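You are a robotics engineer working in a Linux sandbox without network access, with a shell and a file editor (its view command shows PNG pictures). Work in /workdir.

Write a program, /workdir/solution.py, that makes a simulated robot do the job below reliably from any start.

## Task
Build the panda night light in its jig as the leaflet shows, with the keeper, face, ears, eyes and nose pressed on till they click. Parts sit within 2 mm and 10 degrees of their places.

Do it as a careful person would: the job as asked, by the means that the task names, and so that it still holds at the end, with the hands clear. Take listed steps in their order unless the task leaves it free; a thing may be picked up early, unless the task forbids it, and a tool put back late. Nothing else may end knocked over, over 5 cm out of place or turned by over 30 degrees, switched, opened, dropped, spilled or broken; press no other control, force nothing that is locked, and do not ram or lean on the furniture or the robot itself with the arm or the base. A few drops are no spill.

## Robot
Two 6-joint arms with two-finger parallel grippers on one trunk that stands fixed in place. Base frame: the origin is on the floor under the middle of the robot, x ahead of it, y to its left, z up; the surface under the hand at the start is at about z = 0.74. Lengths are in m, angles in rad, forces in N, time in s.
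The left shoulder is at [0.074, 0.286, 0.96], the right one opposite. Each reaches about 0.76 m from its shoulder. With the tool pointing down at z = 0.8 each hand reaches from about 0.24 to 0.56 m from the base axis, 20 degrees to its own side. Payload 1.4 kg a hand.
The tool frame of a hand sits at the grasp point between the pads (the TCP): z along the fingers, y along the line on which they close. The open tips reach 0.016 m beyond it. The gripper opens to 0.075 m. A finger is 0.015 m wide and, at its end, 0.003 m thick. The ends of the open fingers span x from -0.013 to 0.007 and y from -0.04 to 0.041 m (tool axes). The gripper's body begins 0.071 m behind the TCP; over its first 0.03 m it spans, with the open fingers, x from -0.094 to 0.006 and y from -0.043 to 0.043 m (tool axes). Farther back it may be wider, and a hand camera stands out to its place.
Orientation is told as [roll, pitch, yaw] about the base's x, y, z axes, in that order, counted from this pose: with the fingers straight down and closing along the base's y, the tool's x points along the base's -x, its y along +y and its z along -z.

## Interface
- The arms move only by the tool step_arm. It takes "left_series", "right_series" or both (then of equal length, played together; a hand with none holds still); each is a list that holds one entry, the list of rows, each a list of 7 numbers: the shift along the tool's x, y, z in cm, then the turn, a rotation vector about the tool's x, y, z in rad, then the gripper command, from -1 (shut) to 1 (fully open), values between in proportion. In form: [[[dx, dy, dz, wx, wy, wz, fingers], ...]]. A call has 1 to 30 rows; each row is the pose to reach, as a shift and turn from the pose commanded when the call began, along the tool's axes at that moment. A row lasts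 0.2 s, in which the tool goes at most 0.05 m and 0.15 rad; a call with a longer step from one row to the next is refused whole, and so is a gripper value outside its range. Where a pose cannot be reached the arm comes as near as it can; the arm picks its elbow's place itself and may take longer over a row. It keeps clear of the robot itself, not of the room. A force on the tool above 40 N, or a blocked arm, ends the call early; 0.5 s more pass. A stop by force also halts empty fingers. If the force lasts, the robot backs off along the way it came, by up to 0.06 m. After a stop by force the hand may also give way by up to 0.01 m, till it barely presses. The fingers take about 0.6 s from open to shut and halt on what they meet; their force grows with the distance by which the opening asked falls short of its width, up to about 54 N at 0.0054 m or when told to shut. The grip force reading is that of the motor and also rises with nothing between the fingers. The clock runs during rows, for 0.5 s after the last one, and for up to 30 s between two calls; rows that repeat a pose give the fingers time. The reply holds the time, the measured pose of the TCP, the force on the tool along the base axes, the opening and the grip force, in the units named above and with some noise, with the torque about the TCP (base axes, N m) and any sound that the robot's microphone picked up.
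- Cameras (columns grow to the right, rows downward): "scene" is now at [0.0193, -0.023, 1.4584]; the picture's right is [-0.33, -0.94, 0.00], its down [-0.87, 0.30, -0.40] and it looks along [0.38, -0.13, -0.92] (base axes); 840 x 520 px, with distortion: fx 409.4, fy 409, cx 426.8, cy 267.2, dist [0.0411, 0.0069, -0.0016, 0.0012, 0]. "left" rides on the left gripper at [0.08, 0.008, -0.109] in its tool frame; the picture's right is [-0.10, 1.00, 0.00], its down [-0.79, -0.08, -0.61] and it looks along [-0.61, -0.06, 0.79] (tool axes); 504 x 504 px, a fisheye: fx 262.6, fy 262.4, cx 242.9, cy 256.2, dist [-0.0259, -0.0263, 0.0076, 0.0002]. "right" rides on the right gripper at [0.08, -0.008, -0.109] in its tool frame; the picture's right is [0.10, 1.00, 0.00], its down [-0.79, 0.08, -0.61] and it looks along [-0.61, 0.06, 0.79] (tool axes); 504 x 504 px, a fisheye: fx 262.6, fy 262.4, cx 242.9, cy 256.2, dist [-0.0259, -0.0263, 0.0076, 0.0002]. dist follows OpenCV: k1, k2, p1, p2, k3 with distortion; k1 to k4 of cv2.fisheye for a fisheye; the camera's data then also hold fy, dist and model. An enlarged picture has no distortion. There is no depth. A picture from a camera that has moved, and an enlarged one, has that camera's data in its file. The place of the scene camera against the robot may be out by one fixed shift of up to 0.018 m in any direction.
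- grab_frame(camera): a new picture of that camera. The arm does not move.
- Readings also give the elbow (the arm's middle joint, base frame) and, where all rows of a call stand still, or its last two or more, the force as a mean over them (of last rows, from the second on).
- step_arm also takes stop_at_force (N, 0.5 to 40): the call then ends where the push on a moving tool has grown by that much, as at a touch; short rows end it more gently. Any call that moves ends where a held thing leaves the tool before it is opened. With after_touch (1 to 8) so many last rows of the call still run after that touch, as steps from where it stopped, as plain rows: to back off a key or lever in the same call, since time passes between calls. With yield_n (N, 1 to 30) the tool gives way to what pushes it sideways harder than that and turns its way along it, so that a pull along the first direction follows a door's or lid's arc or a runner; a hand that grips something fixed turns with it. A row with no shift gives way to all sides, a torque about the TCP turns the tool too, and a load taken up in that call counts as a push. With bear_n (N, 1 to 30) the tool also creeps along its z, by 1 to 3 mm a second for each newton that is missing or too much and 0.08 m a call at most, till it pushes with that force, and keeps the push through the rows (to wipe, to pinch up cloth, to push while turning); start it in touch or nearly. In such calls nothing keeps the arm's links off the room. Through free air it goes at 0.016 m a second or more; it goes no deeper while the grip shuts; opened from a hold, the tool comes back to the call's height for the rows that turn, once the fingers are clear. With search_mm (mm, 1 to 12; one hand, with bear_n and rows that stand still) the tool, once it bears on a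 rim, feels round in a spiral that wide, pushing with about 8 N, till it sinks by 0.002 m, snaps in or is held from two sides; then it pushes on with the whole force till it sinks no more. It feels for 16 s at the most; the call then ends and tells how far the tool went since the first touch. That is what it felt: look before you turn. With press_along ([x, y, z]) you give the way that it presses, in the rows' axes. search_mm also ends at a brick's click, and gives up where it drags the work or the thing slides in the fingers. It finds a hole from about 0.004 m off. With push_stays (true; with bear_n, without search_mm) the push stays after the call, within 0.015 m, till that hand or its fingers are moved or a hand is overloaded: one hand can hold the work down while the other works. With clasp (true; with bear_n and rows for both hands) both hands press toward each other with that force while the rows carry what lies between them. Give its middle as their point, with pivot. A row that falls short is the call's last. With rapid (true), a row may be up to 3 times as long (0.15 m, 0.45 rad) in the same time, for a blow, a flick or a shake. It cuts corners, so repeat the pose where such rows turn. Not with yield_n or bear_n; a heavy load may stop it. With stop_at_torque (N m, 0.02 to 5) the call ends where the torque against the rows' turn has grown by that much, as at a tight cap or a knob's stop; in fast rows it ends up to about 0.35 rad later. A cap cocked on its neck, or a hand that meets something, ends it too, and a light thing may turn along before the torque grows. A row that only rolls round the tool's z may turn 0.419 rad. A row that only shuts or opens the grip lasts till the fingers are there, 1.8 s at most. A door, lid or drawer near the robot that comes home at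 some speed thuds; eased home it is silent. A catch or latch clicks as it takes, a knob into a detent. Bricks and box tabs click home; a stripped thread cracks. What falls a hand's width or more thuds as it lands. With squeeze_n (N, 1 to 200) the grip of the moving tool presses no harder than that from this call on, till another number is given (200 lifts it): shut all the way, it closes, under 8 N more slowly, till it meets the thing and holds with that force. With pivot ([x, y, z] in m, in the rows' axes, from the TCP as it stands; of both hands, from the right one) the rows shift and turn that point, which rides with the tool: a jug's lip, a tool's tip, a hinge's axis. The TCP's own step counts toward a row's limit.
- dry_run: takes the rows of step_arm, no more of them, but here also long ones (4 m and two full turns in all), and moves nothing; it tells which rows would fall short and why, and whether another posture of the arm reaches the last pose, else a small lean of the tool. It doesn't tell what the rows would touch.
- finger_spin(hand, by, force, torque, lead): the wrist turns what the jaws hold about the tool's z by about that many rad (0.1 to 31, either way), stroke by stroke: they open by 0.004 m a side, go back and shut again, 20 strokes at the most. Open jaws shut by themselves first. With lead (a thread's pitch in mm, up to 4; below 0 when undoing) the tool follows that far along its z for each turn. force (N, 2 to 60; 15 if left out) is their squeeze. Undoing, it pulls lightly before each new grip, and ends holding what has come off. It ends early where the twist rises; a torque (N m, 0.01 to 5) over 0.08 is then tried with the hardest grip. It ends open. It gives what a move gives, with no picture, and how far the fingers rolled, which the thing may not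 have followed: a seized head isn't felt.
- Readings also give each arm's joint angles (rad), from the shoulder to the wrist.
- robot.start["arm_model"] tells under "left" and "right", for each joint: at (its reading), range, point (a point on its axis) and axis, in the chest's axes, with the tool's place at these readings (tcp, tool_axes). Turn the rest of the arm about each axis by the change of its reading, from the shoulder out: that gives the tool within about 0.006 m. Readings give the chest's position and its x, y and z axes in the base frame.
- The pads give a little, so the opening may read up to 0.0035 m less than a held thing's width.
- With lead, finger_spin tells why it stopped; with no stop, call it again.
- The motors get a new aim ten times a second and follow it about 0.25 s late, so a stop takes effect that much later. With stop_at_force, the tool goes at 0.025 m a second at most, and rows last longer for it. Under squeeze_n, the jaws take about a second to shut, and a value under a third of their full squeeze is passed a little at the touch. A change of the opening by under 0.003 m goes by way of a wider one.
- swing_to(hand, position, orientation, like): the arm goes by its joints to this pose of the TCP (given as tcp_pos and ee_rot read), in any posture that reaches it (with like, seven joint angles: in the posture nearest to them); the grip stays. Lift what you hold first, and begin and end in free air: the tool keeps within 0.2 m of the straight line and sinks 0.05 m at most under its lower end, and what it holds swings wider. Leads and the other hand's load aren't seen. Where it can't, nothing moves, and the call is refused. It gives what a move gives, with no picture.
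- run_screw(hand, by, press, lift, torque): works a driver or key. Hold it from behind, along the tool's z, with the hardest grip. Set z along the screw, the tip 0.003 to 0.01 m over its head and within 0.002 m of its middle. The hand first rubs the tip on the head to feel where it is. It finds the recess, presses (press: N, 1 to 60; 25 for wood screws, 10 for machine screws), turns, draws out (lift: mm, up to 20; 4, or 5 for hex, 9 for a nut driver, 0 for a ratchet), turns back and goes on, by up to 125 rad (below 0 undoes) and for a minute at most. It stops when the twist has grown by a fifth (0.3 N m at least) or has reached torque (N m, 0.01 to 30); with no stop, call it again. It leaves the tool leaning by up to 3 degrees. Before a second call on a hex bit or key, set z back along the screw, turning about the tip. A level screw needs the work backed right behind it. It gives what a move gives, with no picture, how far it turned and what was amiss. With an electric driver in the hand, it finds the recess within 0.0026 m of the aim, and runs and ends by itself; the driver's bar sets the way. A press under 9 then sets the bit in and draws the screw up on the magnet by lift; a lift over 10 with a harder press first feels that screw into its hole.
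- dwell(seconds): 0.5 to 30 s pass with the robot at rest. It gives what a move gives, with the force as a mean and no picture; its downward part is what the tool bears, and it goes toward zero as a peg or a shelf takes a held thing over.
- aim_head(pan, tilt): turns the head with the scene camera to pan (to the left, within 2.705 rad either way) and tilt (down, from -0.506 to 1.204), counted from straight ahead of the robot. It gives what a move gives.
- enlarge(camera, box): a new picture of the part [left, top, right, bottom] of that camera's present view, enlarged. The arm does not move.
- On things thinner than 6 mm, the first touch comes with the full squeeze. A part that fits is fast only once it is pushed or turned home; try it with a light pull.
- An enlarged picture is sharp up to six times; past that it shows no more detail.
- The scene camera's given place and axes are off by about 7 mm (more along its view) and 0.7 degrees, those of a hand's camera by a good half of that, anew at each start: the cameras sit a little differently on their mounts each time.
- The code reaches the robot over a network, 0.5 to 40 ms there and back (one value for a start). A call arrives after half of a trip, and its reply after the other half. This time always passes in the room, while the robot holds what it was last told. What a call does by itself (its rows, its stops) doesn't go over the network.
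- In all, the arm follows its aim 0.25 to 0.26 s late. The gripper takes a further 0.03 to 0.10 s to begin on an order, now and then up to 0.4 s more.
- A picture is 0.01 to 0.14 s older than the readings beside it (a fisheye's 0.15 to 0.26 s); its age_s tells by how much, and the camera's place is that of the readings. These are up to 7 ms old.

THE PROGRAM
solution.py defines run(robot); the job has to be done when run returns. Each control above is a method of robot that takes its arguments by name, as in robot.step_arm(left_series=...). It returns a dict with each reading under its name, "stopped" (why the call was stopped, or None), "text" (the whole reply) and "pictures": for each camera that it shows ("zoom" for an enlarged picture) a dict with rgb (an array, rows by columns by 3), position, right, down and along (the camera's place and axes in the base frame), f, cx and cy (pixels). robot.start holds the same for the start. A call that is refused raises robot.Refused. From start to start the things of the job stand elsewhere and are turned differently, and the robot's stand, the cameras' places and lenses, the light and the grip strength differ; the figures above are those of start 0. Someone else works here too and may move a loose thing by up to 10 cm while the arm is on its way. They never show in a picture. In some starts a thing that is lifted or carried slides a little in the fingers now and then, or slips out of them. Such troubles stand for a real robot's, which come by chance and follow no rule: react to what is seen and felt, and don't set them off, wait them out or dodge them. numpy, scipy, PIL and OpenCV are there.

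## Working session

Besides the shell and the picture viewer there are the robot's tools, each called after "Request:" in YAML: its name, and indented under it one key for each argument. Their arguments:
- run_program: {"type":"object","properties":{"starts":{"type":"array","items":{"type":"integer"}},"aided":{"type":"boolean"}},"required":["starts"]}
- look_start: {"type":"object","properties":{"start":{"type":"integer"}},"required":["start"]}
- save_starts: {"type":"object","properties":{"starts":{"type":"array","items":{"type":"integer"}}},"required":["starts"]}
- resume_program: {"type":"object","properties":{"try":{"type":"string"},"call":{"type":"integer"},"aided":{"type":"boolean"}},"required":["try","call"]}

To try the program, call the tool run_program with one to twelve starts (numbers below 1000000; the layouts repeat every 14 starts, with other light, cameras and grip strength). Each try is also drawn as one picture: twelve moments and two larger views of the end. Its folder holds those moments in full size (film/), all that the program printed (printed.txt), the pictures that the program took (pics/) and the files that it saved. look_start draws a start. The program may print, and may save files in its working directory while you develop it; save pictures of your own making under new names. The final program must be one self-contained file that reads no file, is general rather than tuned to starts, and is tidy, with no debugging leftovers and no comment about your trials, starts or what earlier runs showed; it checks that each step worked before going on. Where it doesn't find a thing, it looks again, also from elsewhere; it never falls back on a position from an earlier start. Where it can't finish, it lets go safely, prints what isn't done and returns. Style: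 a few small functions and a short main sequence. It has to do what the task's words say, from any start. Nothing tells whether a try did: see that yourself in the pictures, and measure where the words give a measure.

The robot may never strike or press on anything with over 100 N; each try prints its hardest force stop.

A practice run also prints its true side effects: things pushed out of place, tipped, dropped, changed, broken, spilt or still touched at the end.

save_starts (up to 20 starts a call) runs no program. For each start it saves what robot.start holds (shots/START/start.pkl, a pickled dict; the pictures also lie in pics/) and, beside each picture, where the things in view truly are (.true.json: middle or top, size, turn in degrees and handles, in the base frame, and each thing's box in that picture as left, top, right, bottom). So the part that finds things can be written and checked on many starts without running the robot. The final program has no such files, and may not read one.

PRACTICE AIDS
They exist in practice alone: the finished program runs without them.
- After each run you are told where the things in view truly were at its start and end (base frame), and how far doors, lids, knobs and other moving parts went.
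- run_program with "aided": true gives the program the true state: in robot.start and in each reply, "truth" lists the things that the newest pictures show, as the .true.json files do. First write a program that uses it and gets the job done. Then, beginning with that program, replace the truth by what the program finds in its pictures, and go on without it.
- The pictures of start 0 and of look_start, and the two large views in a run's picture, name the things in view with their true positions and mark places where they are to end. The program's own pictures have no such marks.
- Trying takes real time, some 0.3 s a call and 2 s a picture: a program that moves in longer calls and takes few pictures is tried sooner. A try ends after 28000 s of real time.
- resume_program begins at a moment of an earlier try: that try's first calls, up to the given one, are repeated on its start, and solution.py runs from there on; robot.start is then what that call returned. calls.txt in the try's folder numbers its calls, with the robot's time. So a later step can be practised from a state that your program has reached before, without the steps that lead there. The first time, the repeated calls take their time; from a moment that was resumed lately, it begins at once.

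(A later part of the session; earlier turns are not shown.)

```bash
cd /workdir && cat src/c_view.py src/d_arm.py
```

```text
# ---------------------------------------------------------------- pictures

def camera_pose(picture):
    axes = np.c_[picture["right"], picture["down"], picture["along"]]
    return pose(picture["position"], Rotation.from_matrix(axes).as_matrix())


def project(picture, points):
    """Pixels of points given in the camera's frame."""
    xy, k = points[..., :2] / np.maximum(points[..., 2:], 1e-6), picture.get("dist")
    if picture.get("model") == "fisheye":
        r = norm(points[..., :2], axis=-1, keepdims=True) + 1e-12
        t = np.arctan2(r, points[..., 2:])
        xy = points[..., :2] / r * t * np.polyval([*k[::-1], 1], t * t)
    elif k is not None:
        xy = xy * np.polyval([k[1], k[0], 1], (xy ** 2).sum(-1, keepdims=True))
    return xy * [picture["f"], picture.get("fy", picture["f"])] + [picture["cx"], picture["cy"]]


PAINTS = {"white": (0.04, 0.04), "mat": (-0.22, 0.08), "wood": (0.31, 0.44), "orange": (0.6, 0.8),
          "pink": (0.42, -0.02), "green": (-0.7, 0.5), "gold": (0.25, 0.9)}


def painted(rgb, paint, slack=1):
    """Which colours are nearest to a paint, going by the log ratios of red to green and green to blue."""
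    hue = -np.diff(np.log(rgb + 10), axis=-1)
    far = {name: norm(hue - p, axis=-1) for name, p in PAINTS.items()}
    nearest = np.min([*far.values()], 0)
    if paint in ("black", "white"):
        return (far["white"] <= nearest) & ((rgb.max(-1) < 68) == (paint == "black"))
    return far[paint] <= nearest * slack


def sample(image, pixels):
    maps = np.float32(pixels).reshape(len(pixels), -1, 2)
    parts = [cv2.remap(image, maps[i:i + 30000], None, cv2.INTER_LINEAR, borderMode=cv2.BORDER_REPLICATE)
             for i in range(0, len(maps), 30000)]
    return np.concatenate(parts).reshape(pixels.shape[:-1] + image.shape[2:])


def body(points, T):
    """Those of a part's points that are not on its peg or stem."""
    above = carry(inv(T), points)[:, 2] > -0.5 * MM
    return points[above] if above.any() else points


def doubled(n):
    return np.c_[n[:, 0] ** 2 - n[:, 1] ** 2, 2 * n[:, 0] * n[:, 1]]


FINE = (1, 0.7, 0.5, 0.35, 0.25, 0.2)


class View:
    """A picture with its camera's pose; fits shapes to the edges in it."""

    def __init__(self, picture, camera, covers=()):
        self.picture, self.camera, self.covers = picture, camera, list(covers)
        self.image, self.fields = picture["rgb"].astype(np.float32), {}

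    def pixels(self, points):
        return project(self.picture, carry(inv(self.camera), points))

    def scale(self, T):
        return self.picture["f"] / norm(T[:3, 3] - self.camera[:3, 3])

    def shows(self, points, covers=()):
        u = self.pixels(points)
        seen = ((u > 3) & (u < np.array(self.image.shape[1::-1]) - 4)).all(1)
        for shape, T in [*self.covers, *covers]:
            seen[seen] = ~shape.hides(carry(inv(T), self.camera[:3, 3]), carry(inv(T), points[seen]))
        return seen

    def edges(self, shape, T, covers=()):
        """Points, pixels, normals and lengths of the pieces of edge that should show."""
        i = shape.outline(carry(inv(T), self.camera[:3, 3]))
        i = i[self.shows(carry(T, shape.points[i]), covers)]
        points = carry(T, shape.points[i])
        u = self.pixels(points)
        along = self.pixels(points + shape.piece[i] @ T[:3, :3].T) - u
        length = norm(along, axis=1) + 1e-9
        return points, u, along[:, ::-1] * [1, -1] / length[:, None], length

    def field(self, blur, faint=0.25):
        """The direction of the edges at each pixel, as a doubled angle."""
        blur = max(1, round(blur / 2))
        if (blur, faint) not in self.fields:
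            smooth = cv2.GaussianBlur(np.log(self.image + 20), (0, 0), blur)
            g = cv2.Sobel(smooth, -1, 1, 0) + 1j * cv2.Sobel(smooth, -1, 0, 1)
            z = (g * g).sum(2) / ((abs(g) ** 2).sum(2) + (faint / blur) ** 2)
            self.fields[blur, faint] = cv2.GaussianBlur(np.float32(np.dstack([z.real, z.imag])), (0, 0), blur)
        return self.fields[blur, faint]

    def scores(self, shape, T, shifts, blur, covers=(), paint=None):
        """How well the shape fits when moved by each of the shifts."""
        points, _, n, length = self.edges(shape, T, covers)
        if len(points) < 10:
            return np.zeros(len(shifts))
        i = np.searchsorted(np.cumsum(length), np.linspace(0, length.sum(), 122)[1:-1])
        found = sample(self.field(blur * self.scale(T)), self.pixels(points[i] + shifts[:, None]))
        tint = self.tint(paint, body(points[i], T)[::4] + shifts[:, None]) if paint else 1
        return (found * doubled(n[i])).sum(2).mean(1) * tint

    def sweep(self, shape, T, shifts, blur, covers=(), paint=None):
        """How well the shape fits at best when moved by one of the shifts, and its pose then."""
        scores = self.scores(shape, T, shifts, blur, covers, paint)
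        return scores.max(), pose(shifts[scores.argmax()]) @ T

    def locate(self, kind, T, shifts, give, covers=()):
        """How well a part near a pose matches, and where it is: the best of a few likely places."""
        scores, fits = self.scores(kind.shape, T, shifts, 0.8 * MM, covers, kind.paint), []
        ray = unit(T[:3, 3] - self.camera[:3, 3])
        for _ in range(3):
            shift = shifts[scores.argmax()]
            found = self.fit(kind.shape, pose(shift) @ T, give, T, covers, FINE)[1]
            fits.append((self.match(kind, found, covers), found))
            scores[norm(np.cross(shifts - shift, ray), axis=1) < 2 * MM] = -1
        return max(fits, key=lambda fit: fit[0])

    def around(self, T, across, deep, step):
        """Shifts across the line of sight to a pose, and along it."""
        ray = unit(T[:3, 3] - self.camera[:3, 3])
        right = unit(np.cross(self.camera[:3, 1], ray))
        steps = grid(span(across, step), span(across, step), span(deep, 4 * step))
        return steps @ np.array([right, np.cross(ray, right), ray])

    def seek(self, u, n, reach):
        """The offset along n of the best edge near each pixel, and its weight."""
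        k = span(reach * 1.5 + 4, 1)
        lines = u[:, None] + k[:, None] * n[:, None]
        profile = sum(sample(self.image, lines + j * n[:, None, ::-1] * [1, -1]) for j in (-1.5, 0, 1.5)) / 3
        slope = norm(gaussian_filter1d(profile, 1, axis=1, order=1), axis=2)
        contrast = (slope / (gaussian_filter1d(profile.mean(2), 2, axis=1) + 20))[:, 1:-1]
        a, b, c = slope[:, :-2], slope[:, 1:-1], slope[:, 2:]
        merit = ((b > a) & (b >= c)) * np.sqrt(contrast) * np.exp(-0.5 * (k[1:-1] / reach) ** 2)
        best = np.arange(len(u)), merit.argmax(1)
        offset = k[1:-1][best[1]] + np.clip(0.5 * (a - c)[best] / ((a - 2 * b + c)[best] - 1e-9), -1, 1)
        return offset, (merit[best] > 0) * contrast[best] ** 2 / (contrast[best] ** 2 + 0.04 ** 2)

    def fit(self, shape, T, spread, prior=None, covers=(), reaches=(2, 1.4, 1, 0.7, 0.5, 0.35, 0.25, 0.25)):
        """The share of the edges found, and the pose that lays the shape on them."""
        prior, trust = T if prior is None else prior, np.diag(1 / np.square([*spread, 0.15 * MM / shape.radius]))
        for reach in reaches:
            points, u, n, length = self.edges(shape, T, covers)
            if len(points) < 10:
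                return 0, T
            slack = max(reach * MM * self.scale(T), 1.5) / 3
            offset, weight = self.seek(u, n, 3 * slack)
            moves = [*np.eye(3)] + [np.cross(axis, points - T[:3, 3]) for axis in np.eye(3)]
            moves.append(points - points.mean(0))  # the shape's size is not known exactly either
            J = np.array([((self.pixels(points + m * 1e-5) - u) * n).sum(1) * 1e5 for m in moves]).T
            step = np.zeros(7)
            for _ in range(4):
                w = weight * np.minimum(length, 6) / 12 / (slack + (offset - J @ step) ** 2 / slack) ** 2
                step = np.linalg.solve(J.T * w @ J + trust, J.T * w @ offset + trust @ [*diff(prior, T), 0])
            T = nudge(T, step[:6])
        return np.average(weight * (abs(offset - J @ step) < 1.2), weights=length), T

    def tint(self, paint, outlines):
        """How well the picture has a paint just inside outlines, from 0 to 1."""
        if paint not in self.fields:
            self.fields[paint] = np.float32(painted(cv2.GaussianBlur(self.image, (0, 0), 0.7), paint, 1.8))
        inside = 0.8 * outlines + 0.2 * outlines.mean(-2, keepdims=True)
        return np.minimum(sample(self.fields[paint], self.pixels(inside)).mean(-1) / 0.4, 1)

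    def match(self, kind, T, covers=()):
        """How well the picture shows a part in a pose: its edges, their way and its paint."""
        points, u, n, length = self.edges(kind.shape, T, covers)
        if len(points) < 10:
            return 0
        found = (sample(self.field(0, 0.12), u) * doubled(n)).sum(1)
        seen = length.sum() / self.scale(T) / (4.25 * MM * np.sqrt(kind.area))
        return np.average(found, weights=length) * self.tint(kind.paint, body(points, T)) * min(seen, 2) ** 0.3


def spread(shift, lift, tilt, spin):
    """How far a pose may be off: in mm sideways and in height, in degrees of tilt and about the vertical."""
    return np.array([shift * MM, shift * MM, lift * MM, tilt * DEG, tilt * DEG, spin * DEG])


def enlarge(robot, name, lens, point, radius):
    """An enlarged picture of the room round a point, which is given in the camera's frame."""
    size = np.array(lens["rgb"].shape[1::-1])
    half = np.clip(radius / norm(point) * lens["f"] / size[1], 1 / 12, 0.49) * size
    middle = np.clip(project(lens, point), half, size - half)
    box = [int(v) for v in (*(middle - half), *(middle + half))]
    return robot.enlarge(camera=name, box=box)["pictures"]["zoom"]


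# ---------------------------------------------------------------- arms

STIFFNESS = np.array([80, 80, 90, 20, 10, 10])              # N m / rad
DRAG = np.array([0.007, 0.026, 0.016, 0.012, 0.010, 0.010])  # rad by which a sliding joint trails its aim
SLIDE = np.array([0.01, 0.03, 0.025, 0.03, 0.02, 0.02])    # rad that a joint needs to slide evenly
STROKE = 0.028
CHEST = pose((0, 0, 0.96))


def way_in(T):
    """The way a hand comes down on a part: as steeply as its fingers' plane allows."""
    closing = T[..., :3, 1]
    return unit(closing * closing[..., 2:] - Z)


def lifted(T, height):
    return pose(-way_in(T) * height) @ T


class Listener:
    """The robot, with a count of the clicks that its replies tell of; a pop undoes one, or an earlier part's."""

    def __init__(self, robot):
        self.robot, self.start, self.clicks, self.loosened = robot, robot.start, 0, False

    def __getattr__(self, name):
        def call(**arguments):
            try:
                reply = getattr(self.robot, name)(**arguments)
            except self.robot.Refused as refusal:
                raise Trouble(f"{name} was refused: {refusal}") from refusal
            for sound in re.findall("snap|click|pop", " ".join(re.findall("heard.*", reply["text"]))):
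                self.loosened |= sound == "pop" and not self.clicks
                self.clicks = max(0, self.clicks + (-1 if sound == "pop" else 1))
            return reply
        return call


class Chain:
    """An arm's kinematics as the robot reads them."""

    def __init__(self, start, side):
        model, real = start["arm_model"][side], [0, 1, 3, 4, 5, 6]
        chest = pose(start["chest position"], Rotation.from_matrix(np.transpose(start["chest axes"])).as_matrix())
        self.at, self.range, point, axis = (np.array(model[key])[real] for key in ("at", "range", "point", "axis"))
        self.point, self.axis = carry(chest, point), unit(axis) @ chest[:3, :3].T
        self.tool = chest @ pose(model["tcp"], Rotation.from_matrix(np.transpose(model["tool_axes"])).as_matrix())

    def moved(self, q, joints):
        """How so many of the first joints, at these angles, have moved the rest of the arm."""
        T = np.eye(4)
        for point, axis, angles in zip(self.point[:joints], self.axis, np.transpose(q - self.at)):
            T = T @ pose(point) @ turn(axis, angles) @ pose(-point)
        return T

    def forward(self, q):
        return self.moved(q, 6) @ self.tool

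    def jacobian(self, q):
        T = self.forward(q + np.eye(7, 6) * 1e-6)
        return np.c_[T[:6, :3, 3] - T[6, :3, 3], rotvec(T[:6, :3, :3] @ T[6, :3, :3].T)].T * 1e6

    def inverse(self, T):
        """Joint angles for tool poses, and how far they stay from the arm's limits."""
        p, a, n = self.point, self.axis, self.axis[1]
        wrist = p[5] + a[5] * ((p[4] - p[5]) @ a[5])
        moved = np.reshape(T, (-1, 4, 4)) @ inv(self.tool)
        reach = carry(moved, wrist) - p[0]
        swing = angle(np.cross(n, Z), reach, a[0])
        back = rot(-swing[:, None] * a[0])
        reach, R = np.einsum("nij,nj->ni", back, reach) + p[0], back @ moved[:, :3, :3]
        pointing = R @ a[5]
        hinge = unit(np.cross(n, pointing)) * np.sign(np.cross(n, a[5]) @ a[4])
        pitch = angle(a[4], hinge, n)
        pitched = rot(pitch[:, None] * n)
        yaw, roll = angle(pitched @ a[5], pointing, hinge), angle(hinge, R @ a[4], pointing)
        upper, fore, aim = (v @ (np.cross(n, Z) - 1j * Z)
                            for v in (p[2] - p[1], p[3] - p[2], reach + pitched @ (p[3] - wrist) - p[1]))
        bend = np.arccos(np.clip((abs(aim) ** 2 - abs(upper) ** 2 - abs(fore) ** 2) / abs(2 * upper * fore), -1, 1))
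        elbow = np.maximum(bend, 0.3) - np.angle(fore / upper)
        shoulder = np.angle(aim / (upper + fore * np.exp(1j * elbow)))
        middle, half = self.range.mean(1), np.ptp(self.range, axis=1) / 2
        q = (self.at + np.c_[swing, shoulder, elbow, pitch - shoulder - elbow, yaw, roll] - middle + np.pi) \
            % (2 * np.pi) - np.pi
        room = np.minimum((half - abs(q)).min(1), (bend - 0.3) / 2)
        return (np.clip(q, -half, half) + middle).reshape(np.shape(T)[:-2] + (6,)), room.reshape(np.shape(T)[:-2])


class Arm:
    """One arm with its camera; it learns how far its hand truly is from where it is read."""

    def __init__(self, robot, side):
        self.robot, self.side, self.chain = robot, side, Chain(robot.start, side)
        self.lens = robot.start["pictures"][side]
        self.load = None
        self.note(robot.start)
        self.mount = self.told_mount = inv(self.chain.forward(self.q)) @ camera_pose(self.lens)
        self.error = np.zeros(18)  # joint offsets; shift and turn of the arm's foot; the same of the tool
        self.doubt = np.diag(np.square(np.repeat([0.015, 0.04, 14 * MM, 0.012, 1.5 * MM, 0.007], 3)))
        self.drag, self.stroke, self.strokes = np.array([DRAG, DRAG]), None, 0
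        self.aim, self.opening = self.q, 0.075

    def note(self, reply):
        R = Rotation.from_euler("xyz", reply[self.side + "_ee_rot"]).as_matrix() @ DOWN
        self.q = self.chain.inverse(pose(reply[self.side + "_tcp_pos"], R))[0]
        self.reply, self.gap = reply, reply[self.side + "_finger_gap"]
        TRACE(self)

    def tool(self, q=None, error=None):
        """The hand's true pose at joint readings."""
        q, e = self.q if q is None else q, self.error if error is None else error
        return nudge(CHEST, e[6:12]) @ inv(CHEST) @ self.chain.forward(q + e[:6]) @ pose(e[12:15], rot(e[15:]))

    def joints(self, T):
        e = self.error
        q, room = self.chain.inverse(CHEST @ inv(nudge(CHEST, e[6:12])) @ T @ inv(pose(e[12:15], rot(e[15:]))))
        return q - e[:6], room

    def learn(self, seen, true):
        """Kalman step: a thing that stands at the pose `true` was just seen at the pose `seen`."""
        held = inv(self.tool()) @ seen
        H = np.array([diff(self.tool(error=self.error + e) @ held, seen) for e in np.eye(18) * 1e-5]).T * 1e5
        gain = self.doubt @ H.T @ inv(H @ self.doubt @ H.T + np.diag(spread(1, 1, 0.3, 0.2) ** 2))
        self.error, self.doubt = self.error + gain @ diff(true, seen), self.doubt - gain @ H @ self.doubt

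    def look(self, point, radius):
        picture = enlarge(self.robot, self.side, self.lens, carry(inv(self.tool() @ self.mount), point), radius)
        self.q = self.chain.inverse(camera_pose(picture) @ inv(self.told_mount))[0]
        return View(picture, self.tool() @ self.mount, [(fingers(self.gap, FINGER), self.tool())])

    def swing(self, q):
        """Goes to joint angles in one move; afterwards the arm's aim is known for sure."""
        T = self.chain.forward(q)
        turned = Rotation.from_matrix(T[:3, :3] @ DOWN).as_euler("xyz")
        self.note(self.robot.swing_to(hand=self.side, position=T[:3, 3].tolist(), orientation=turned.tolist()))
        self.aim = q

    def play(self, aims, pace=0.04, **options):
        """Sends joint angles, one set for each row, with more rows where the tool would go faster than `pace`."""
        aims = np.clip(aims, self.chain.range[:, 0] + 0.015, self.chain.range[:, 1] - 0.015)
        aims = np.vstack([self.ramp(start, end, pace) for start, end in zip([self.aim, *aims], aims)])
        aims = np.array([self.fenced(aim) for aim in aims])
        grip = float(np.clip(self.opening / 0.0375 - 1, -1, 1))
        for i in range(0, len(aims), 30):
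            steps, gap = inv(self.chain.forward(self.aim)) @ self.chain.forward(aims[i:i + 30]), self.gap
            rows = [[*(T[:3, 3] * 100).tolist(), *rotvec(T[:3, :3]).tolist(), grip] for T in steps]
            self.note(self.robot.step_arm(**{self.side + "_series": [rows]}, **options))
            self.aim, why = aims[i:i + 30][-1], self.reply["stopped"]
            if why or "out of reach" in self.reply["text"]:
                self.aim = self.q
                if "left the tool" in str(why) and abs(self.gap - gap) < 1.5 * MM:
                    return self.play(aims[i + norm(aims[i:i + 30] - self.q, axis=1).argmin():], pace)
                raise (Stopped if why else Trouble)(f"the {self.side} arm was held up")

    def fenced(self, aim):
        """The robot takes no aim with the fingers too near its own front, so there the wrist lags behind."""
        balls = hand_at(self.chain.forward(aim), max(self.gap, self.opening))
        lack = (BALLS[:, 3] - apart(PLATE, balls / MM))[BALLS[:, 2] > -50].max() - 0.5
        if lack < 0:
            return aim
        lever = self.chain.jacobian(aim)[0] * [0, 0, 0, 1, 1, 0]
        return aim + lever / (lever @ lever) * min(lack, 14) * MM

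    def ramp(self, start, end, pace):
        speed = np.max([abs(self.chain.jacobian(q) @ (end - start)) for q in (start, (start + end) / 2, end)], 0)
        rows = int(max(norm(speed[:3]) / pace, norm(speed[3:]) / 0.12)) + 1
        return np.linspace(start, end, rows + 1)[1:]

    def grip(self, opening, **options):
        self.opening = opening
        self.play([self.aim] * (3 if opening else 5), **options)

    def prepare(self, T):
        """Lays out a straight way down to a pose on which every joint slides, so that friction repeats."""
        J = self.chain.jacobian(self.joints(T)[0])
        straight, tilt = np.linalg.solve(J, np.array([[*way_in(T) * STROKE, 0, 0, 0], [0, 0, 0, *J[3:, 1]]]).T).T
        stroke = max((straight + tilt * a for a in span(0.07, 0.01)),
                     key=lambda s: min(1.2, *abs(s / SLIDE)[1:4]) - 4 * norm(J[3:] @ s))
        early = np.where(stroke < 0, -1, 1) * np.maximum(SLIDE - abs(stroke), 0)
        left = np.linspace(1, 0, 13)[:, None] ** 1.7
        self.stroke, self.strokes = -stroke * left - early * np.maximum(3 * left - 2, 0), 0

    def lead(self, down=True):
        """How far each joint's aim must run ahead of it on the stroke."""
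        forward = (self.stroke[0] < 0) == down
        return np.where(forward, self.drag[0], -self.drag[1])

    def descend(self, T, free=True, beyond=0):
        """Comes down the stroke to a pose and slowly on beyond it; returns what is left to go.
        In free air, the joints' drag is learnt from that."""
        q = self.joints(T)[0]
        top, way = q + self.stroke[0] + self.lead(down=False), list(q + self.stroke[1:])
        for depth in np.linspace(0, 1, 1 + int(beyond / MM * 1.2)) ** 1.4 * beyond:
            way.append(self.joints(lifted(T, -depth))[0])
        self.play([top, top, top, *(way + self.lead())], 0.02)
        T = lifted(T, -beyond)
        if free:
            self.strokes, short = self.strokes + 1, self.aim - self.lead() - self.q
            for way, sign in enumerate((1, -1)):
                self.drag[way] += sign * (sign * self.stroke[0] < 0) * short / min(self.strokes, 2.5)
            self.drag = np.clip(self.drag, DRAG - 0.03, DRAG + 0.03)
        return diff(T, self.tool())

    def hover(self, T, within):
        """Comes down to a pose in free air till it is met."""
        return any(norm(self.descend(T)[:3]) < within and self.strokes > 1 for _ in range(4))

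    def bend(self, force, lever=(0, 0, 0)):
        """How far the joints' springs must be wound for the hand to bear down, at a lever from its tool point."""
        return np.r_[Z, np.cross(lever, Z)] @ self.chain.jacobian(self.q) * -force / STIFFNESS

    def slide(self, T, pace=0.005, force=0):
        """Goes straight to a near pose."""
        step, rows = self.joints(T)[0] - self.q, int(norm(diff(T, self.tool())[:3]) / pace) + 2
        self.play(self.q + self.bend(force) + np.clip(3 * step, -DRAG, DRAG) + np.linspace(0 * step, step, rows))

    def rise(self, height):
        self.slide(lifted(self.tool(), height))

    def press(self, *forces, lever=(0, 0, 0)):
        """Bears down on what the hand touches, harder and harder till it clicks."""
        for force in forces:
            if self.robot.clicks:
                return
            bend = self.bend(force, lever)
            with suppress(Stopped):
                self.play([self.q + bend + np.clip(bend, -DRAG, DRAG)] * 2, 0.008)
            say('  press', force, 'z %.1f' % (self.tool()[2, 3] / MM), self.reply[self.side + '_contact_force'])

    def relax(self):
        self.play([self.q] * 2)
```

```bash
cd /workdir && cat src/e_bench.py src/f_plan.py
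```

```text
# ---------------------------------------------------------------- the bench

# Upright prisms in the jig's frame (mm): middle x and y, half sizes, corner radius, top, turn.
TABLE, MAT = -32, -20
FITTINGS = [(-35, 0, 100, 220, 8, MAT, 0), (0, 0, 42, 52, 0, 0, 0), (0, 0, 28, 36, 26, 2.8, 0),
            (0, 0, 42.4, 17, 0, 2.8, 0), (10, 115, 11.4, 31.5, 0, -1.4, 0), (-70, 130, 22, 18, 0, -12, 0),
            (-57, -135, 12, 75, 0, -12, 0), (-112, -80, 14, 45, 0, -12, 0),
            *((36.4 * s, 0, 6, 17, 0, 6.2, 0) for s in BOTH), *((0, 44.35 * s, 15, 6, 0, 6.2, 0) for s in BOTH),
            *((33.3, 34.5 * s, 8, 8, 8, 14.4, 0) for s in BOTH), *((0, 22 * s, 4, 4, 4, 15.5, 0) for s in BOTH),
            *((0, 22 * s, 2, 2, 2, 21, 0) for s in BOTH), *((25.5 * s, 0, 2, 3, 0, 19, 0) for s in BOTH),
            *((0, 33.5 * s, 3, 2, 0, 19, 0) for s in BOTH),
            *((x, y, 1.5, 4.5, 1.5, 14.5, np.arctan2(y / 36.7 ** 2, x / 28.6 ** 2))
              for x, y, _ in oval(28.6, 36.7, 0, power=2.36, n=24) / MM)]
FACE_PRISMS = [(0, 0, 30 - inset, 38 - inset, 29 - inset, top, 0) for inset, top in ((0, 26.5), (1.3, 29), (3, 30.4))]
NEIGHBOURS = [(0, 650, 135, 400, 0, -18, 0), (0, 670, 135, 400, 0, 62, 0),
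              (-30, -682, 125, 400, 8, MAT, 0), (-30, -692, 100, 400, 0, -1, 0), (-20, -790, 130, 400, 0, 30, 0)]
SIDE_LEAFLETS = [(220 + h * 0.58, 670 * s, 100, 400, 0, TABLE + h + 40, 0) for s in BOTH for h in range(0, 260, 40)]
PLATE = (62, 0, 106, 440, 0, 876, 0)  # the robot's own shoulder plate, in the base frame
UPPER_ARM = 46  # its radius


def beside(prism, points):
    """How far points lie outside a prism's ground plan."""
    x, y, a, b, r, _, yaw = prism
    p = (points[..., 0] - x + 1j * (points[..., 1] - y)) * np.exp(-1j * yaw)
    u, v = abs(p.real) - a + r, abs(p.imag) - b + r
    return np.hypot(np.maximum(u, 0), np.maximum(v, 0)) + np.minimum(np.maximum(u, v), 0) - r


def apart(prism, points):
    """How far points lie from a prism."""
    out, up = beside(prism, points), points[..., 2] - prism[5]
    return np.where((out > 0) & (up > 0), np.hypot(out, up), np.maximum(out, up))


def brush(size):
    return cv2.getStructuringElement(cv2.MORPH_ELLIPSE, (size, size))


def hand_balls():
    """Balls that fill the hand (mm): middle, radius, and which finger carries each."""
    balls = []
    for z in (14.8, 12.5, 9.5, 6, 1, -5, -12, -21, -32, -44, -56):
        front, back, thick = (np.interp(-z, [-f[0] for f in FINGER], [f[i] for f in FINGER]) for i in (1, 2, 3))
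        for x, r in ((front - thick / 2, thick / 2), ((front + back) / 2, thick / 2.5), (back + 1, thick / 4)):
            balls += [(x, r * s, z, r + 0.03 * (15 - z), s) for s in BOTH]
    balls += [(x, y, -79, 19, 0) for x in (-81, -55, -30, -7) for y in (-30, 0, 30)]
    balls += [(-44, 0, -112, 42, 0), (83, 0, -118, 25, 0), (50, 0, -115, 13, 0), (20, 0, -112, 16, 0),
              *((x, 14 * s, -58, 15, s) for x in (-4, -84) for s in BOTH)]
    return np.array(balls)


BALLS = hand_balls()
RADII = np.r_[BALLS[:, 3], 48, 48, 48, 48]
SLACK = np.r_[np.clip(-0.15 * BALLS[:, 2], 0, 9), 9, 9, 9, 9]  # what is far from the fingertips is placed less surely


def hand_at(T, gap):
    return carry(T, BALLS[:, :3] * MM + np.multiply.outer(np.multiply.outer(gap, BALLS[:, 4]), Y) / 2)


def limb_at(arm, T, gap):
    """The hand's balls, and four more for the wrist and the forearm."""
    wrist = carry(T, np.array([-44, 0, -166]) * MM)
    side = unit(np.cross(Z, wrist - arm.chain.point[0]))
    out = unit(np.cross(T[..., :3, 2], side))
    top = wrist + np.cross(out, side) * 0.074
    more = [wrist, (wrist + top) / 2 + out * 0.046, top, top + np.cross(Z, side) * 0.08 + Z * 0.045]
    return np.concatenate([hand_at(T, gap), np.stack(more, -2)], -2)


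class Bench:
    """What stands where: the jig with its board, the leaflet, the robot's own plate and the parts."""

    def __init__(self, jig, leaflet):
        self.jig, self.leaflet, self.built, self.loose = jig, leaflet, [], []
        L = inv(jig) @ leaflet
        yaw = rotvec(L[:3, :3])[2]
        self.backdrop = [(*carry(L, X * (0.1 + h * 0.58))[:2] / MM, 100, 210, 0, TABLE + h / MM + 20, yaw)
                         for h in np.arange(0, 0.26, 0.02)] + SIDE_LEAFLETS
        self.place_plate(np.zeros(3))

    def place_plate(self, shift):
        x, y, top = carry(inv(self.jig), np.array([0.062, 0, 0.87]) + shift) / MM
        self.plate = (x, y, 100, 440, 0, top, -rotvec(self.jig[:3, :3])[2])

    def prism(self, kind, T):
        corners = carry(inv(self.jig) @ T, kind.shape.corners) / MM
        (x, y), (a, b), yaw = cv2.minAreaRect(np.float32(corners[:, :2]))
        boxy = kind in (BLADES, KEEPERS)
        return x, y, a / 2, b / 2, 0 if boxy else min(a, b) * 0.48, corners[:, 2].max(), yaw * DEG

    def solid(self):
        built = [self.prism(kind, T) for kind, T in self.built if kind is not FACES]
        return FITTINGS + built + FACE_PRISMS * self.has(FACES)

    def ground(self, points):
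        """The height of what lies under points."""
        local = carry(inv(self.jig), np.reshape(points, (-1, 3))) / MM
        tops = [np.where(beside(p, local) < 0, p[5], TABLE) for p in self.solid()]
        return self.jig[2, 3] + np.max(tops, 0) * MM

    def dropped(self, shape, T):
        """The pose lowered or raised till the shape touches the ground; in a holder, its peg sinks in."""
        sunk = T[2, 2] > 0.95 and self.ground(T[:3, 3]) > self.jig[2, 3] + (MAT + 3) * MM
        points = carry(T, shape.points[(shape.points[:, 2] > -0.1 * MM) | (not sunk)][::5])
        return pose(Z * (self.ground(points) - points[:, 2]).max()) @ T

    def clearance(self, points, radii, skip=None, most=20):
        """How far (mm) each ball stays from everything but the loose part at `skip`.
        Loose parts are not known so surely, so they count as touched at worst."""
        shape, loose = points.shape[:-1], self.others(skip)
        points = carry(inv(self.jig), points.reshape(-1, 3)) / MM
        radii, most = (np.broadcast_to(a, shape).ravel() for a in (radii, most))
        room, near, outer = np.minimum(points[:, 2] - radii - TABLE, most), np.arange(len(points)), radii + most
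        for prism in sorted(self.solid() + NEIGHBOURS + self.backdrop + loose + [self.plate], key=lambda p: -p[5]):
            near = near[points[near, 2] < prism[5] + outer[near]]
            i = near[(abs(points[near, :2] - prism[:2]) < np.hypot(*prism[2:4]) + outer[near, None]).all(1)]
            room[i] = np.clip(apart(prism, points[i]) - radii[i], -0.7 if prism in loose else -99, room[i])
        return room.reshape(shape)

    def others(self, skip):
        return [p for p in self.loose if skip is None or beside(p, carry(inv(self.jig), skip) / MM) > 3]

    def has(self, kind):
        return any(built is kind for built, _ in self.built)

    def covers(self):
        built = [(kind.shape, T) for kind, T in self.built]
        return [(HOLLOW_JIG, self.jig), (HOLDERS, self.jig), (LEAFLET, self.leaflet), *built]

    def blobs(self, view):
        """Patches of the parts' paints on and round the board, as (paint, place, area in mm2)."""
        xs, ys = np.arange(-215, 190.), np.arange(-380, 340.)
        points = carry(self.jig, grid(xs, ys, [MAT + 5]) * MM)
        u = view.pixels(points).reshape(len(xs), len(ys), 2)
        steep = unit(view.camera[:3, 3] - points)[:, 2].reshape(u.shape[:2]) > 0.6
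        plan, found = sample(cv2.GaussianBlur(view.image, (0, 0), 0.7), u), []
        blinds = [(LEAFLET, self.leaflet), (SHOULDERS, self.jig @ spot(*self.plate[:2], self.plate[5]))]
        for paint, crack, thin in (("black", 5, 7), ("pink", 1, 3), ("orange", 3, 7), ("gold", 5, 3), ("green", 7, 9)):
            raw, built = painted(plan, paint) & steep, [(k.shape, T) for k, T in self.built if k.paint == paint]
            raw[raw] = view.shows(points[raw.ravel()], built + blinds)
            mask = cv2.morphologyEx(np.uint8(raw), cv2.MORPH_CLOSE, brush(crack))
            for contour in cv2.findContours(mask, cv2.RETR_LIST, cv2.CHAIN_APPROX_NONE)[0]:
                if cv2.contourArea(contour) < 300:
                    cv2.drawContours(mask, [cv2.convexHull(contour)], 0, 1, -1)
            mask = cv2.morphologyEx(mask, cv2.MORPH_OPEN, brush(thin))
            _, labels, stats, middles = cv2.connectedComponentsWithStats(mask)
            solid = np.bincount(labels.ravel(), raw.ravel()) / stats[:, 4] > (0.6 if paint == "black" else 0.3)
            for area, (j, i) in zip(stats[1:, 4][solid[1:]], middles[1:][solid[1:]]):
                point = carry(self.jig, np.array([xs[0] + i, ys[0] + j, MAT + 5]) * MM)
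                ours = min(beside(p, np.array([xs[0] + i, ys[0] + j])) for p in NEIGHBOURS + SIDE_LEAFLETS) > -8
                fair = 8 < area < (3000 if paint == "green" else 900) and xs[0] + i > -174
                if ours and fair:
                    ray = view.camera[:3, 3] - point
                    line = point + np.arange(45, -12, -1)[:, None] * MM * ray / ray[2]
                    top = line[np.argmax(line[:, 2] < self.ground(line) + 7 * MM)]
                    found.append((paint, top, area * (norm(top - view.camera[:3, 3]) / norm(ray)) ** 2))
        return found

    def identify(self, view, kind, point, across):
        """How well a loose part of this kind near a point matches a view at best, and its pose then."""
        shape, covers, tries = kind.shape, self.covers(), []
        blur = max(shape.radius / 12, 1.5 / view.scale(pose(point)))
        ray = (point - view.camera[:3, 3]) / (point - view.camera[:3, 3])[2]
        shifts = grid(span(across, blur * 0.9), span(across, blur * 0.9), [0])
        for R in kind.lies():
            T = pose(point - carry(R, shape.middle)) @ R
            T = pose(ray * (self.dropped(shape, T) - T)[2, 3]) @ T
            score, T = view.sweep(shape, T, shifts, blur, covers[1:2], kind.paint)
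            if not any(k is kind and norm((T - seat)[:3, 3]) < 5 * MM for k, seat in self.built):
                tries.append((score * (1.15 if kind.slope(T)[0] < DEG else 1), T))
        fits = [fit for _, T in sorted(tries, key=lambda t: -t[0])[:10] for fit in self.refine(view, kind, T, covers)]
        return max(fits, key=lambda f: f[0], default=(0, pose(point)))

    def refine(self, view, kind, T, covers):
        """Fits a part on the ground, as it lies of itself and as it might lean on something."""
        T = view.fit(kind.shape, T, spread(5, 7, 12, 12), covers=covers, reaches=(3, 2, 1.4, 1, 0.7))[1]
        slope, level = kind.slope(T)
        for T, give, odds in [(level, 0.3, 1)] * int(slope < 25 * DEG) + [(T, 6, 0.85)] * int(slope > 6 * DEG):
            ray, nearby = T[:3, 3] - view.camera[:3, 3], pose(np.array([0 * X, X, -X, Y, -Y]) * 4 * MM) @ T
            height = min(((self.dropped(kind.shape, near) - T)[2, 3] for near in nearby), key=abs)
            prior = pose(ray / ray[2] * height) @ T if abs(height) < 5 * MM else T
            T = view.fit(kind.shape, T, spread(3, 1.5, give, 6), prior, covers, reaches=(1.4, *FINE))[1]
            yield view.match(kind, T, covers) * odds * (1 if abs(height) < 5 * MM else 0.9), T


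# ---------------------------------------------------------------- planning

Move = namedtuple("Move", "cost arm part hand width end way")


def headroom(arm, q, gap):
    """How far (mm) a hand is reckoned to be from the shoulder plate and its upper arm; the robot keeps it off them."""
    balls = limb_at(arm, arm.chain.forward(q), gap)
    shoulder, elbow = arm.chain.point[1:3]
    out, way = carry(inv(arm.chain.moved(q, 2)), balls) - shoulder, unit(elbow - shoulder)
    upper = norm(out - np.maximum(out @ way, 0)[..., None] * way, axis=-1) / MM - UPPER_ARM
    return np.minimum(apart(PLATE, balls / MM), upper) - RADII


def pose_costs(bench, arm, poses, gaps, target, skip=None, wish=3, least=-0.75):
    """How ill each pose of the hand suits: limits of the arm, things in the way, lean, and a poor view."""
    shape, T = poses.shape[:-2], poses.reshape(-1, 4, 4)
    gaps, target = np.broadcast_to(gaps, shape).ravel(), np.broadcast_to(target, (*shape, 3)).reshape(-1, 3)
    lean = np.arccos(np.clip(-T[:, 2, 2], -1, 1))
    costs, i = np.full(len(T), np.inf), np.flatnonzero((lean < 56 * DEG) & (abs(T[:, 2, 1]) < 0.6))
    if len(i):
        (q, room), (above, more) = arm.joints(T[i]), arm.joints(lifted(T[i], 40 * MM))
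        room = np.minimum(room, more)
        i, q, above, room = (a[room > 0.03] for a in (i, q, above, room))
    if len(i):
        wishes = np.maximum(wish, 3 + SLACK)
        clear = bench.clearance(limb_at(arm, T[i], gaps[i]), RADII, skip, wishes)
        clear = np.min([clear, headroom(arm, q, gaps[i]), headroom(arm, above, gaps[i])], 0)
        i, room, clear = (a[clear.min(1) > least] for a in (i, room, (clear / wishes).min(1)))
    if len(i):
        ray = carry(T[i], arm.mount[:3, 3]) - target[i]
        sight, line = unit(ray), target[i, None] + ray[:, None] * np.geomspace(0.08, 0.9, 12)[:, None]
        hidden = 1 - np.maximum(bench.clearance(line, 0, skip, wish / 2).min(1) / (wish / 2), -1.5)
        costs[i] = ((np.maximum(0.25 - room, 0) / 0.1) ** 2 + (2.5 - 2.5 * clear) ** 2 + (lean[i] / 0.5) ** 2
                    + 5 * hidden + (np.maximum(0.6 - sight[:, 2], 0) / 0.3) ** 2)
    return costs.reshape(shape)


def stances(away, rolls=(-20, 0, 20)):
    """Poses of a hand that points at the origin from some way off."""
    yaw, pitch, roll = grid(span(179, 15), np.arange(-30, 46, 7.5), rolls).T * DEG
    return turn(Z, yaw) @ turn(-Y, pitch) @ turn(X, roll) @ pose(R=DOWN) @ pose((0, 0, -away))


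def cheapest(costs, what):
    if np.isinf(np.min(costs)):
        raise Trouble("no way to " + what)
    return np.unravel_index(np.argmin(costs), np.shape(costs))


def vantage(bench, arms, point, away, seen=(), slant=48, ahead=8):
    """An arm and a pose of its hand to see a point slantwise, from a side it was not yet seen from."""
    T = pose(point) @ stances(away) @ spot(-ahead, 0, 0)
    sight = unit(carry(T, arms[0].mount[:3, 3]) - point)
    taste = ((np.arccos(sight[:, 2]) - slant * DEG) / (12 * DEG)) ** 2
    for eye in seen:
        taste += 12 * np.exp(-(norm(sight - unit(eye - point), axis=1) / 0.55) ** 2)
    a, i = cheapest([pose_costs(bench, arm, T, 0.075, point, point, 14, 2) + taste for arm in arms], "look there")
    return arms[a], T[i]


def outlooks(bench, arm):
    """Joint angles, with the hand all over the board, at which its camera sees the jig."""
    places = carry(bench.jig, grid((-140, -40, 60), span(200, 100), [65]) * MM)
    T = (pose(places)[:, None] @ stances(0)).reshape(-1, 4, 4)
    jig = carry(inv(T @ arm.mount), bench.jig[:3, 3])
    T = T[(unit(jig)[:, 2] > 0.8) & (unit(jig)[:, 1] < 0.12) & (abs(norm(jig, axis=1) - 0.22) < 0.07)]
    return arm.joints(T[pose_costs(bench, arm, T, 0.075, carry(bench.jig, Z * 0.02), wish=20) < 3])[0]


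def hold_costs(bench, arms, kind, grips, poses, play, skip, least=-0.75):
    """The cost of each grip (last axis) on a part in each pose, for each arm (first axis)."""
    middles = carry(poses, kind.shape.middle)[:, None] + Z * 2 * MM
    hands = poses[:, None] @ grips["hand"]
    costs = [pose_costs(bench, arm, hands, grips["width"] + play, middles, skip, least=least) for arm in arms]
    return np.array(costs) + (0.5 / grips["hold"]) ** 4


def free_places(bench, kind, skip):
    """A few places well inside the mat, with the most room round them."""
    points = carry(bench.jig, grid(np.arange(-100, 35, 10), span(185, 10), [MAT]) * MM)
    local = carry(inv(bench.jig), points) / MM
    others = FITTINGS[1:] + bench.others(skip) + [bench.plate]
    room, places = np.min([beside(p, local) - (p[5] - MAT) / 3 for p in others], 0), []
    while not places or len(places) < 4 and room.max() > kind.shape.radius / MM:
        places.append(points[room.argmax()])
        room[norm(points - places[-1], axis=1) < 0.05] = -np.inf
    return places


def resting(bench, kind, place, tilts):
    """Poses of a part that touches the mat at a place: for each tilt, each way round and each half turn."""
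    level = [pose(-place) @ bench.dropped(kind.shape, pose(place - carry(R, kind.shape.middle) * [1, 1, 0]) @ R)
             for R in tilts]
    halves = kind.spins[::max(1, len(kind.spins) // 2)]
    return pose(place) @ turn(Z, np.arange(0, 360, 24) * DEG)[:, None] @ np.array(level)[:, None, None] @ halves


def plan_drop(bench, arm):
    """Where to lay down what a hand holds."""
    kind, held = arm.load
    tilts = [pose(R=(arm.tool() @ held)[:3, :3]), *kind.tilts]
    ends = np.reshape([resting(bench, kind, place, tilts) for place in free_places(bench, kind, None)], (-1, 4, 4))
    costs = pose_costs(bench, arm, ends @ inv(held), arm.gap + 5 * MM, ends[:, :3, 3] + Z * 0.01) - 3 * ends[:, 2, 2]
    return ends[cheapest(costs, f"lay the {kind.name} down")]


def plan_regrasps(bench, arms, kind, T, value):
    """Poses on the mat where a part can be let go, what each grip costs there, and the cost from there on.
    `value` is what each grip costs at the seat."""
    skip, upright = carry(T, kind.shape.middle), kind.tilts[:, 2, 2]
    use = np.flatnonzero(upright > min(T[2, 2], upright[0]) - 0.2)
    ends = np.array([resting(bench, kind, place, kind.tilts[use]) for place in free_places(bench, kind, skip)])
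    costs = np.concatenate([hold_costs(bench, arms, kind, kind.grips, at.reshape(-1, 4, 4), 5 * MM, skip)
                            for at in ends], 1)
    for _ in range(3):
        onward = (costs + value[:, None]).min((0, 2)).reshape(ends.shape[:4]).min(3, keepdims=True)
        onward = np.broadcast_to(onward[:, np.searchsorted(use, kind.falls[use])], ends.shape[:4]).reshape(-1, 1) + 7
        value = np.minimum(value, (costs + onward).min(1))
    return ends.reshape(-1, 4, 4), costs, onward


def best_move(arms, grips, parts, take, ends, put, way):
    costs = take.min(1) + put.min(1)
    a, g = np.unravel_index(costs.argmin(), costs.shape)
    part, end = parts[take[a, :, g].argmin()], ends[put[a, :, g].argmin()]
    return Move(costs[a, g], arms[a], part, part @ grips["hand"][g], grips["width"][g], end, way)


def plan_move(bench, arms, kind, T, seat, failed=()):
    """The next move of a part: straight to its seat if one grip suits both ends; else to a place on the mat
    where it lies more nearly upright or more freely."""
    skip, parts, ends = carry(T, kind.shape.middle), T @ kind.spins, seat @ kind.spins

    def taking(grips, play=6 * MM, least=-0.75):
        costs = hold_costs(bench, arms, kind, grips, parts, play, skip, least)
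        for hand in failed:
            costs += 8 * np.exp(-4 * norm((parts[:, None] @ grips["hand"] - hand)[..., :3, :3], axis=(2, 3)) ** 2)
        return costs

    take, put = taking(kind.grips), hold_costs(bench, arms, kind, kind.grips, ends, 4 * MM, skip, 0.5)
    put[..., ~kind.seatable] = np.inf
    if kind is BLADES:  # let go in its slot, a blade drops the rest of the way
        put = np.minimum(put, 6 + hold_costs(bench, arms, kind, kind.grips, pose(Z * 0.011) @ ends, 4 * MM, skip, 0.5))
    moves = [best_move(arms, kind.grips, parts, take, ends, put, "seat")]
    if moves[0].cost > 14:
        places, costs, onward = plan_regrasps(bench, arms, kind, T, put.min(1))
        moves.append(best_move(arms, kind.grips, parts, take, places, costs + onward, "mat"))
        if take.min() > 4:
            take, places = taking(kind.rough), pose(Z * 5 * MM) @ places
            if take.min() > 20:  # there is no room to spare, so the fingers may graze what stands round
                take = taking(kind.rough, 4 * MM, -3.5)
            few = np.argsort(take.min((0, 1)))[:40]
            drop = hold_costs(bench, arms, kind, kind.rough[few], places, 5 * MM, skip) + onward + 4
            moves.append(best_move(arms, kind.rough[few], parts, take[..., few], places, drop, "out"))
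    return moves[cheapest([move.cost for move in moves], f"take the {kind.name}")[0]]


def plan_press(bench, arms, kind, seat):
    """An arm, a pose of its hand and the gap of its fingers for pressing a part home with the fingertips.
    An ear's tab has nothing under it, so there the second fingertip holds the face down."""
    top = carry(seat, Z * kind.shape.corners[:, 2].max())
    hands, gap = pose(top) @ stances(0.016), 0
    if kind is EARS:
        face = carry(bench.jig @ FACE_SEAT, Z * FACE_SOLID[:, 2].max())
        y = unit(top - face)
        x = unit(np.cross(Z, y))
        bridge, gap = pose((top + face) / 2, np.c_[x, y, np.cross(x, y)]), norm(top - face) - 2.4 * MM
        hands = np.concatenate([bridge @ turn(Z, a) @ turn(Y, span(45, 5) * DEG) @ spot(0, 0, -16) for a in (0, np.pi)])
    hands = hands @ pose(X * np.clip(hands[:, 2, :1] * 30, -4, 5) * MM)  # a leaning tip touches with its corner
    a, i = cheapest([pose_costs(bench, arm, lifted(hands, 4 * MM), gap, top + Z * 2 * MM) for arm in arms],
                    f"press the {kind.name} home")
    return arms[a], hands[i], gap


def route(bench, arm, q, opening):
    """Waypoints to joint angles that keep the hand, and what it holds, clear of things."""
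    ends, best = (arm.tool(arm.aim), arm.tool(q)), (-np.inf, [])
    kind, held = arm.load or (None, np.eye(4))
    middle, radius = (kind.shape.middle, kind.shape.radius) if kind else (np.zeros(3), 0)
    for lift in (0, 0.015, 0.03, 0.05, 0.08, 0.12, 0.17):
        top = max(T[2, 3] for T in ends)
        raised = [arm.joints(pose(Z * min(lift + top - T[2, 3], 2 * lift)) @ T)[0] for T in ends]
        way = np.linspace(*raised, 25)
        T = arm.tool(way)
        balls = np.concatenate([limb_at(arm, T, opening), carry(T @ held, middle)[:, None]], 1)
        clear = bench.clearance(balls, np.r_[RADII + SLACK, radius / MM], most=22).min(1)
        clear = np.minimum(clear, headroom(arm, way, opening).min(1))
        far = np.minimum(*(norm((T - E)[:, :2, 3], axis=1) for E in ends))
        margin = (clear - np.minimum(22, 6 + 600 * far)).min()
        best = max(best, (margin, raised + [q]), key=lambda b: b[0])
        if margin >= 0:
            break
    return best[1]
```

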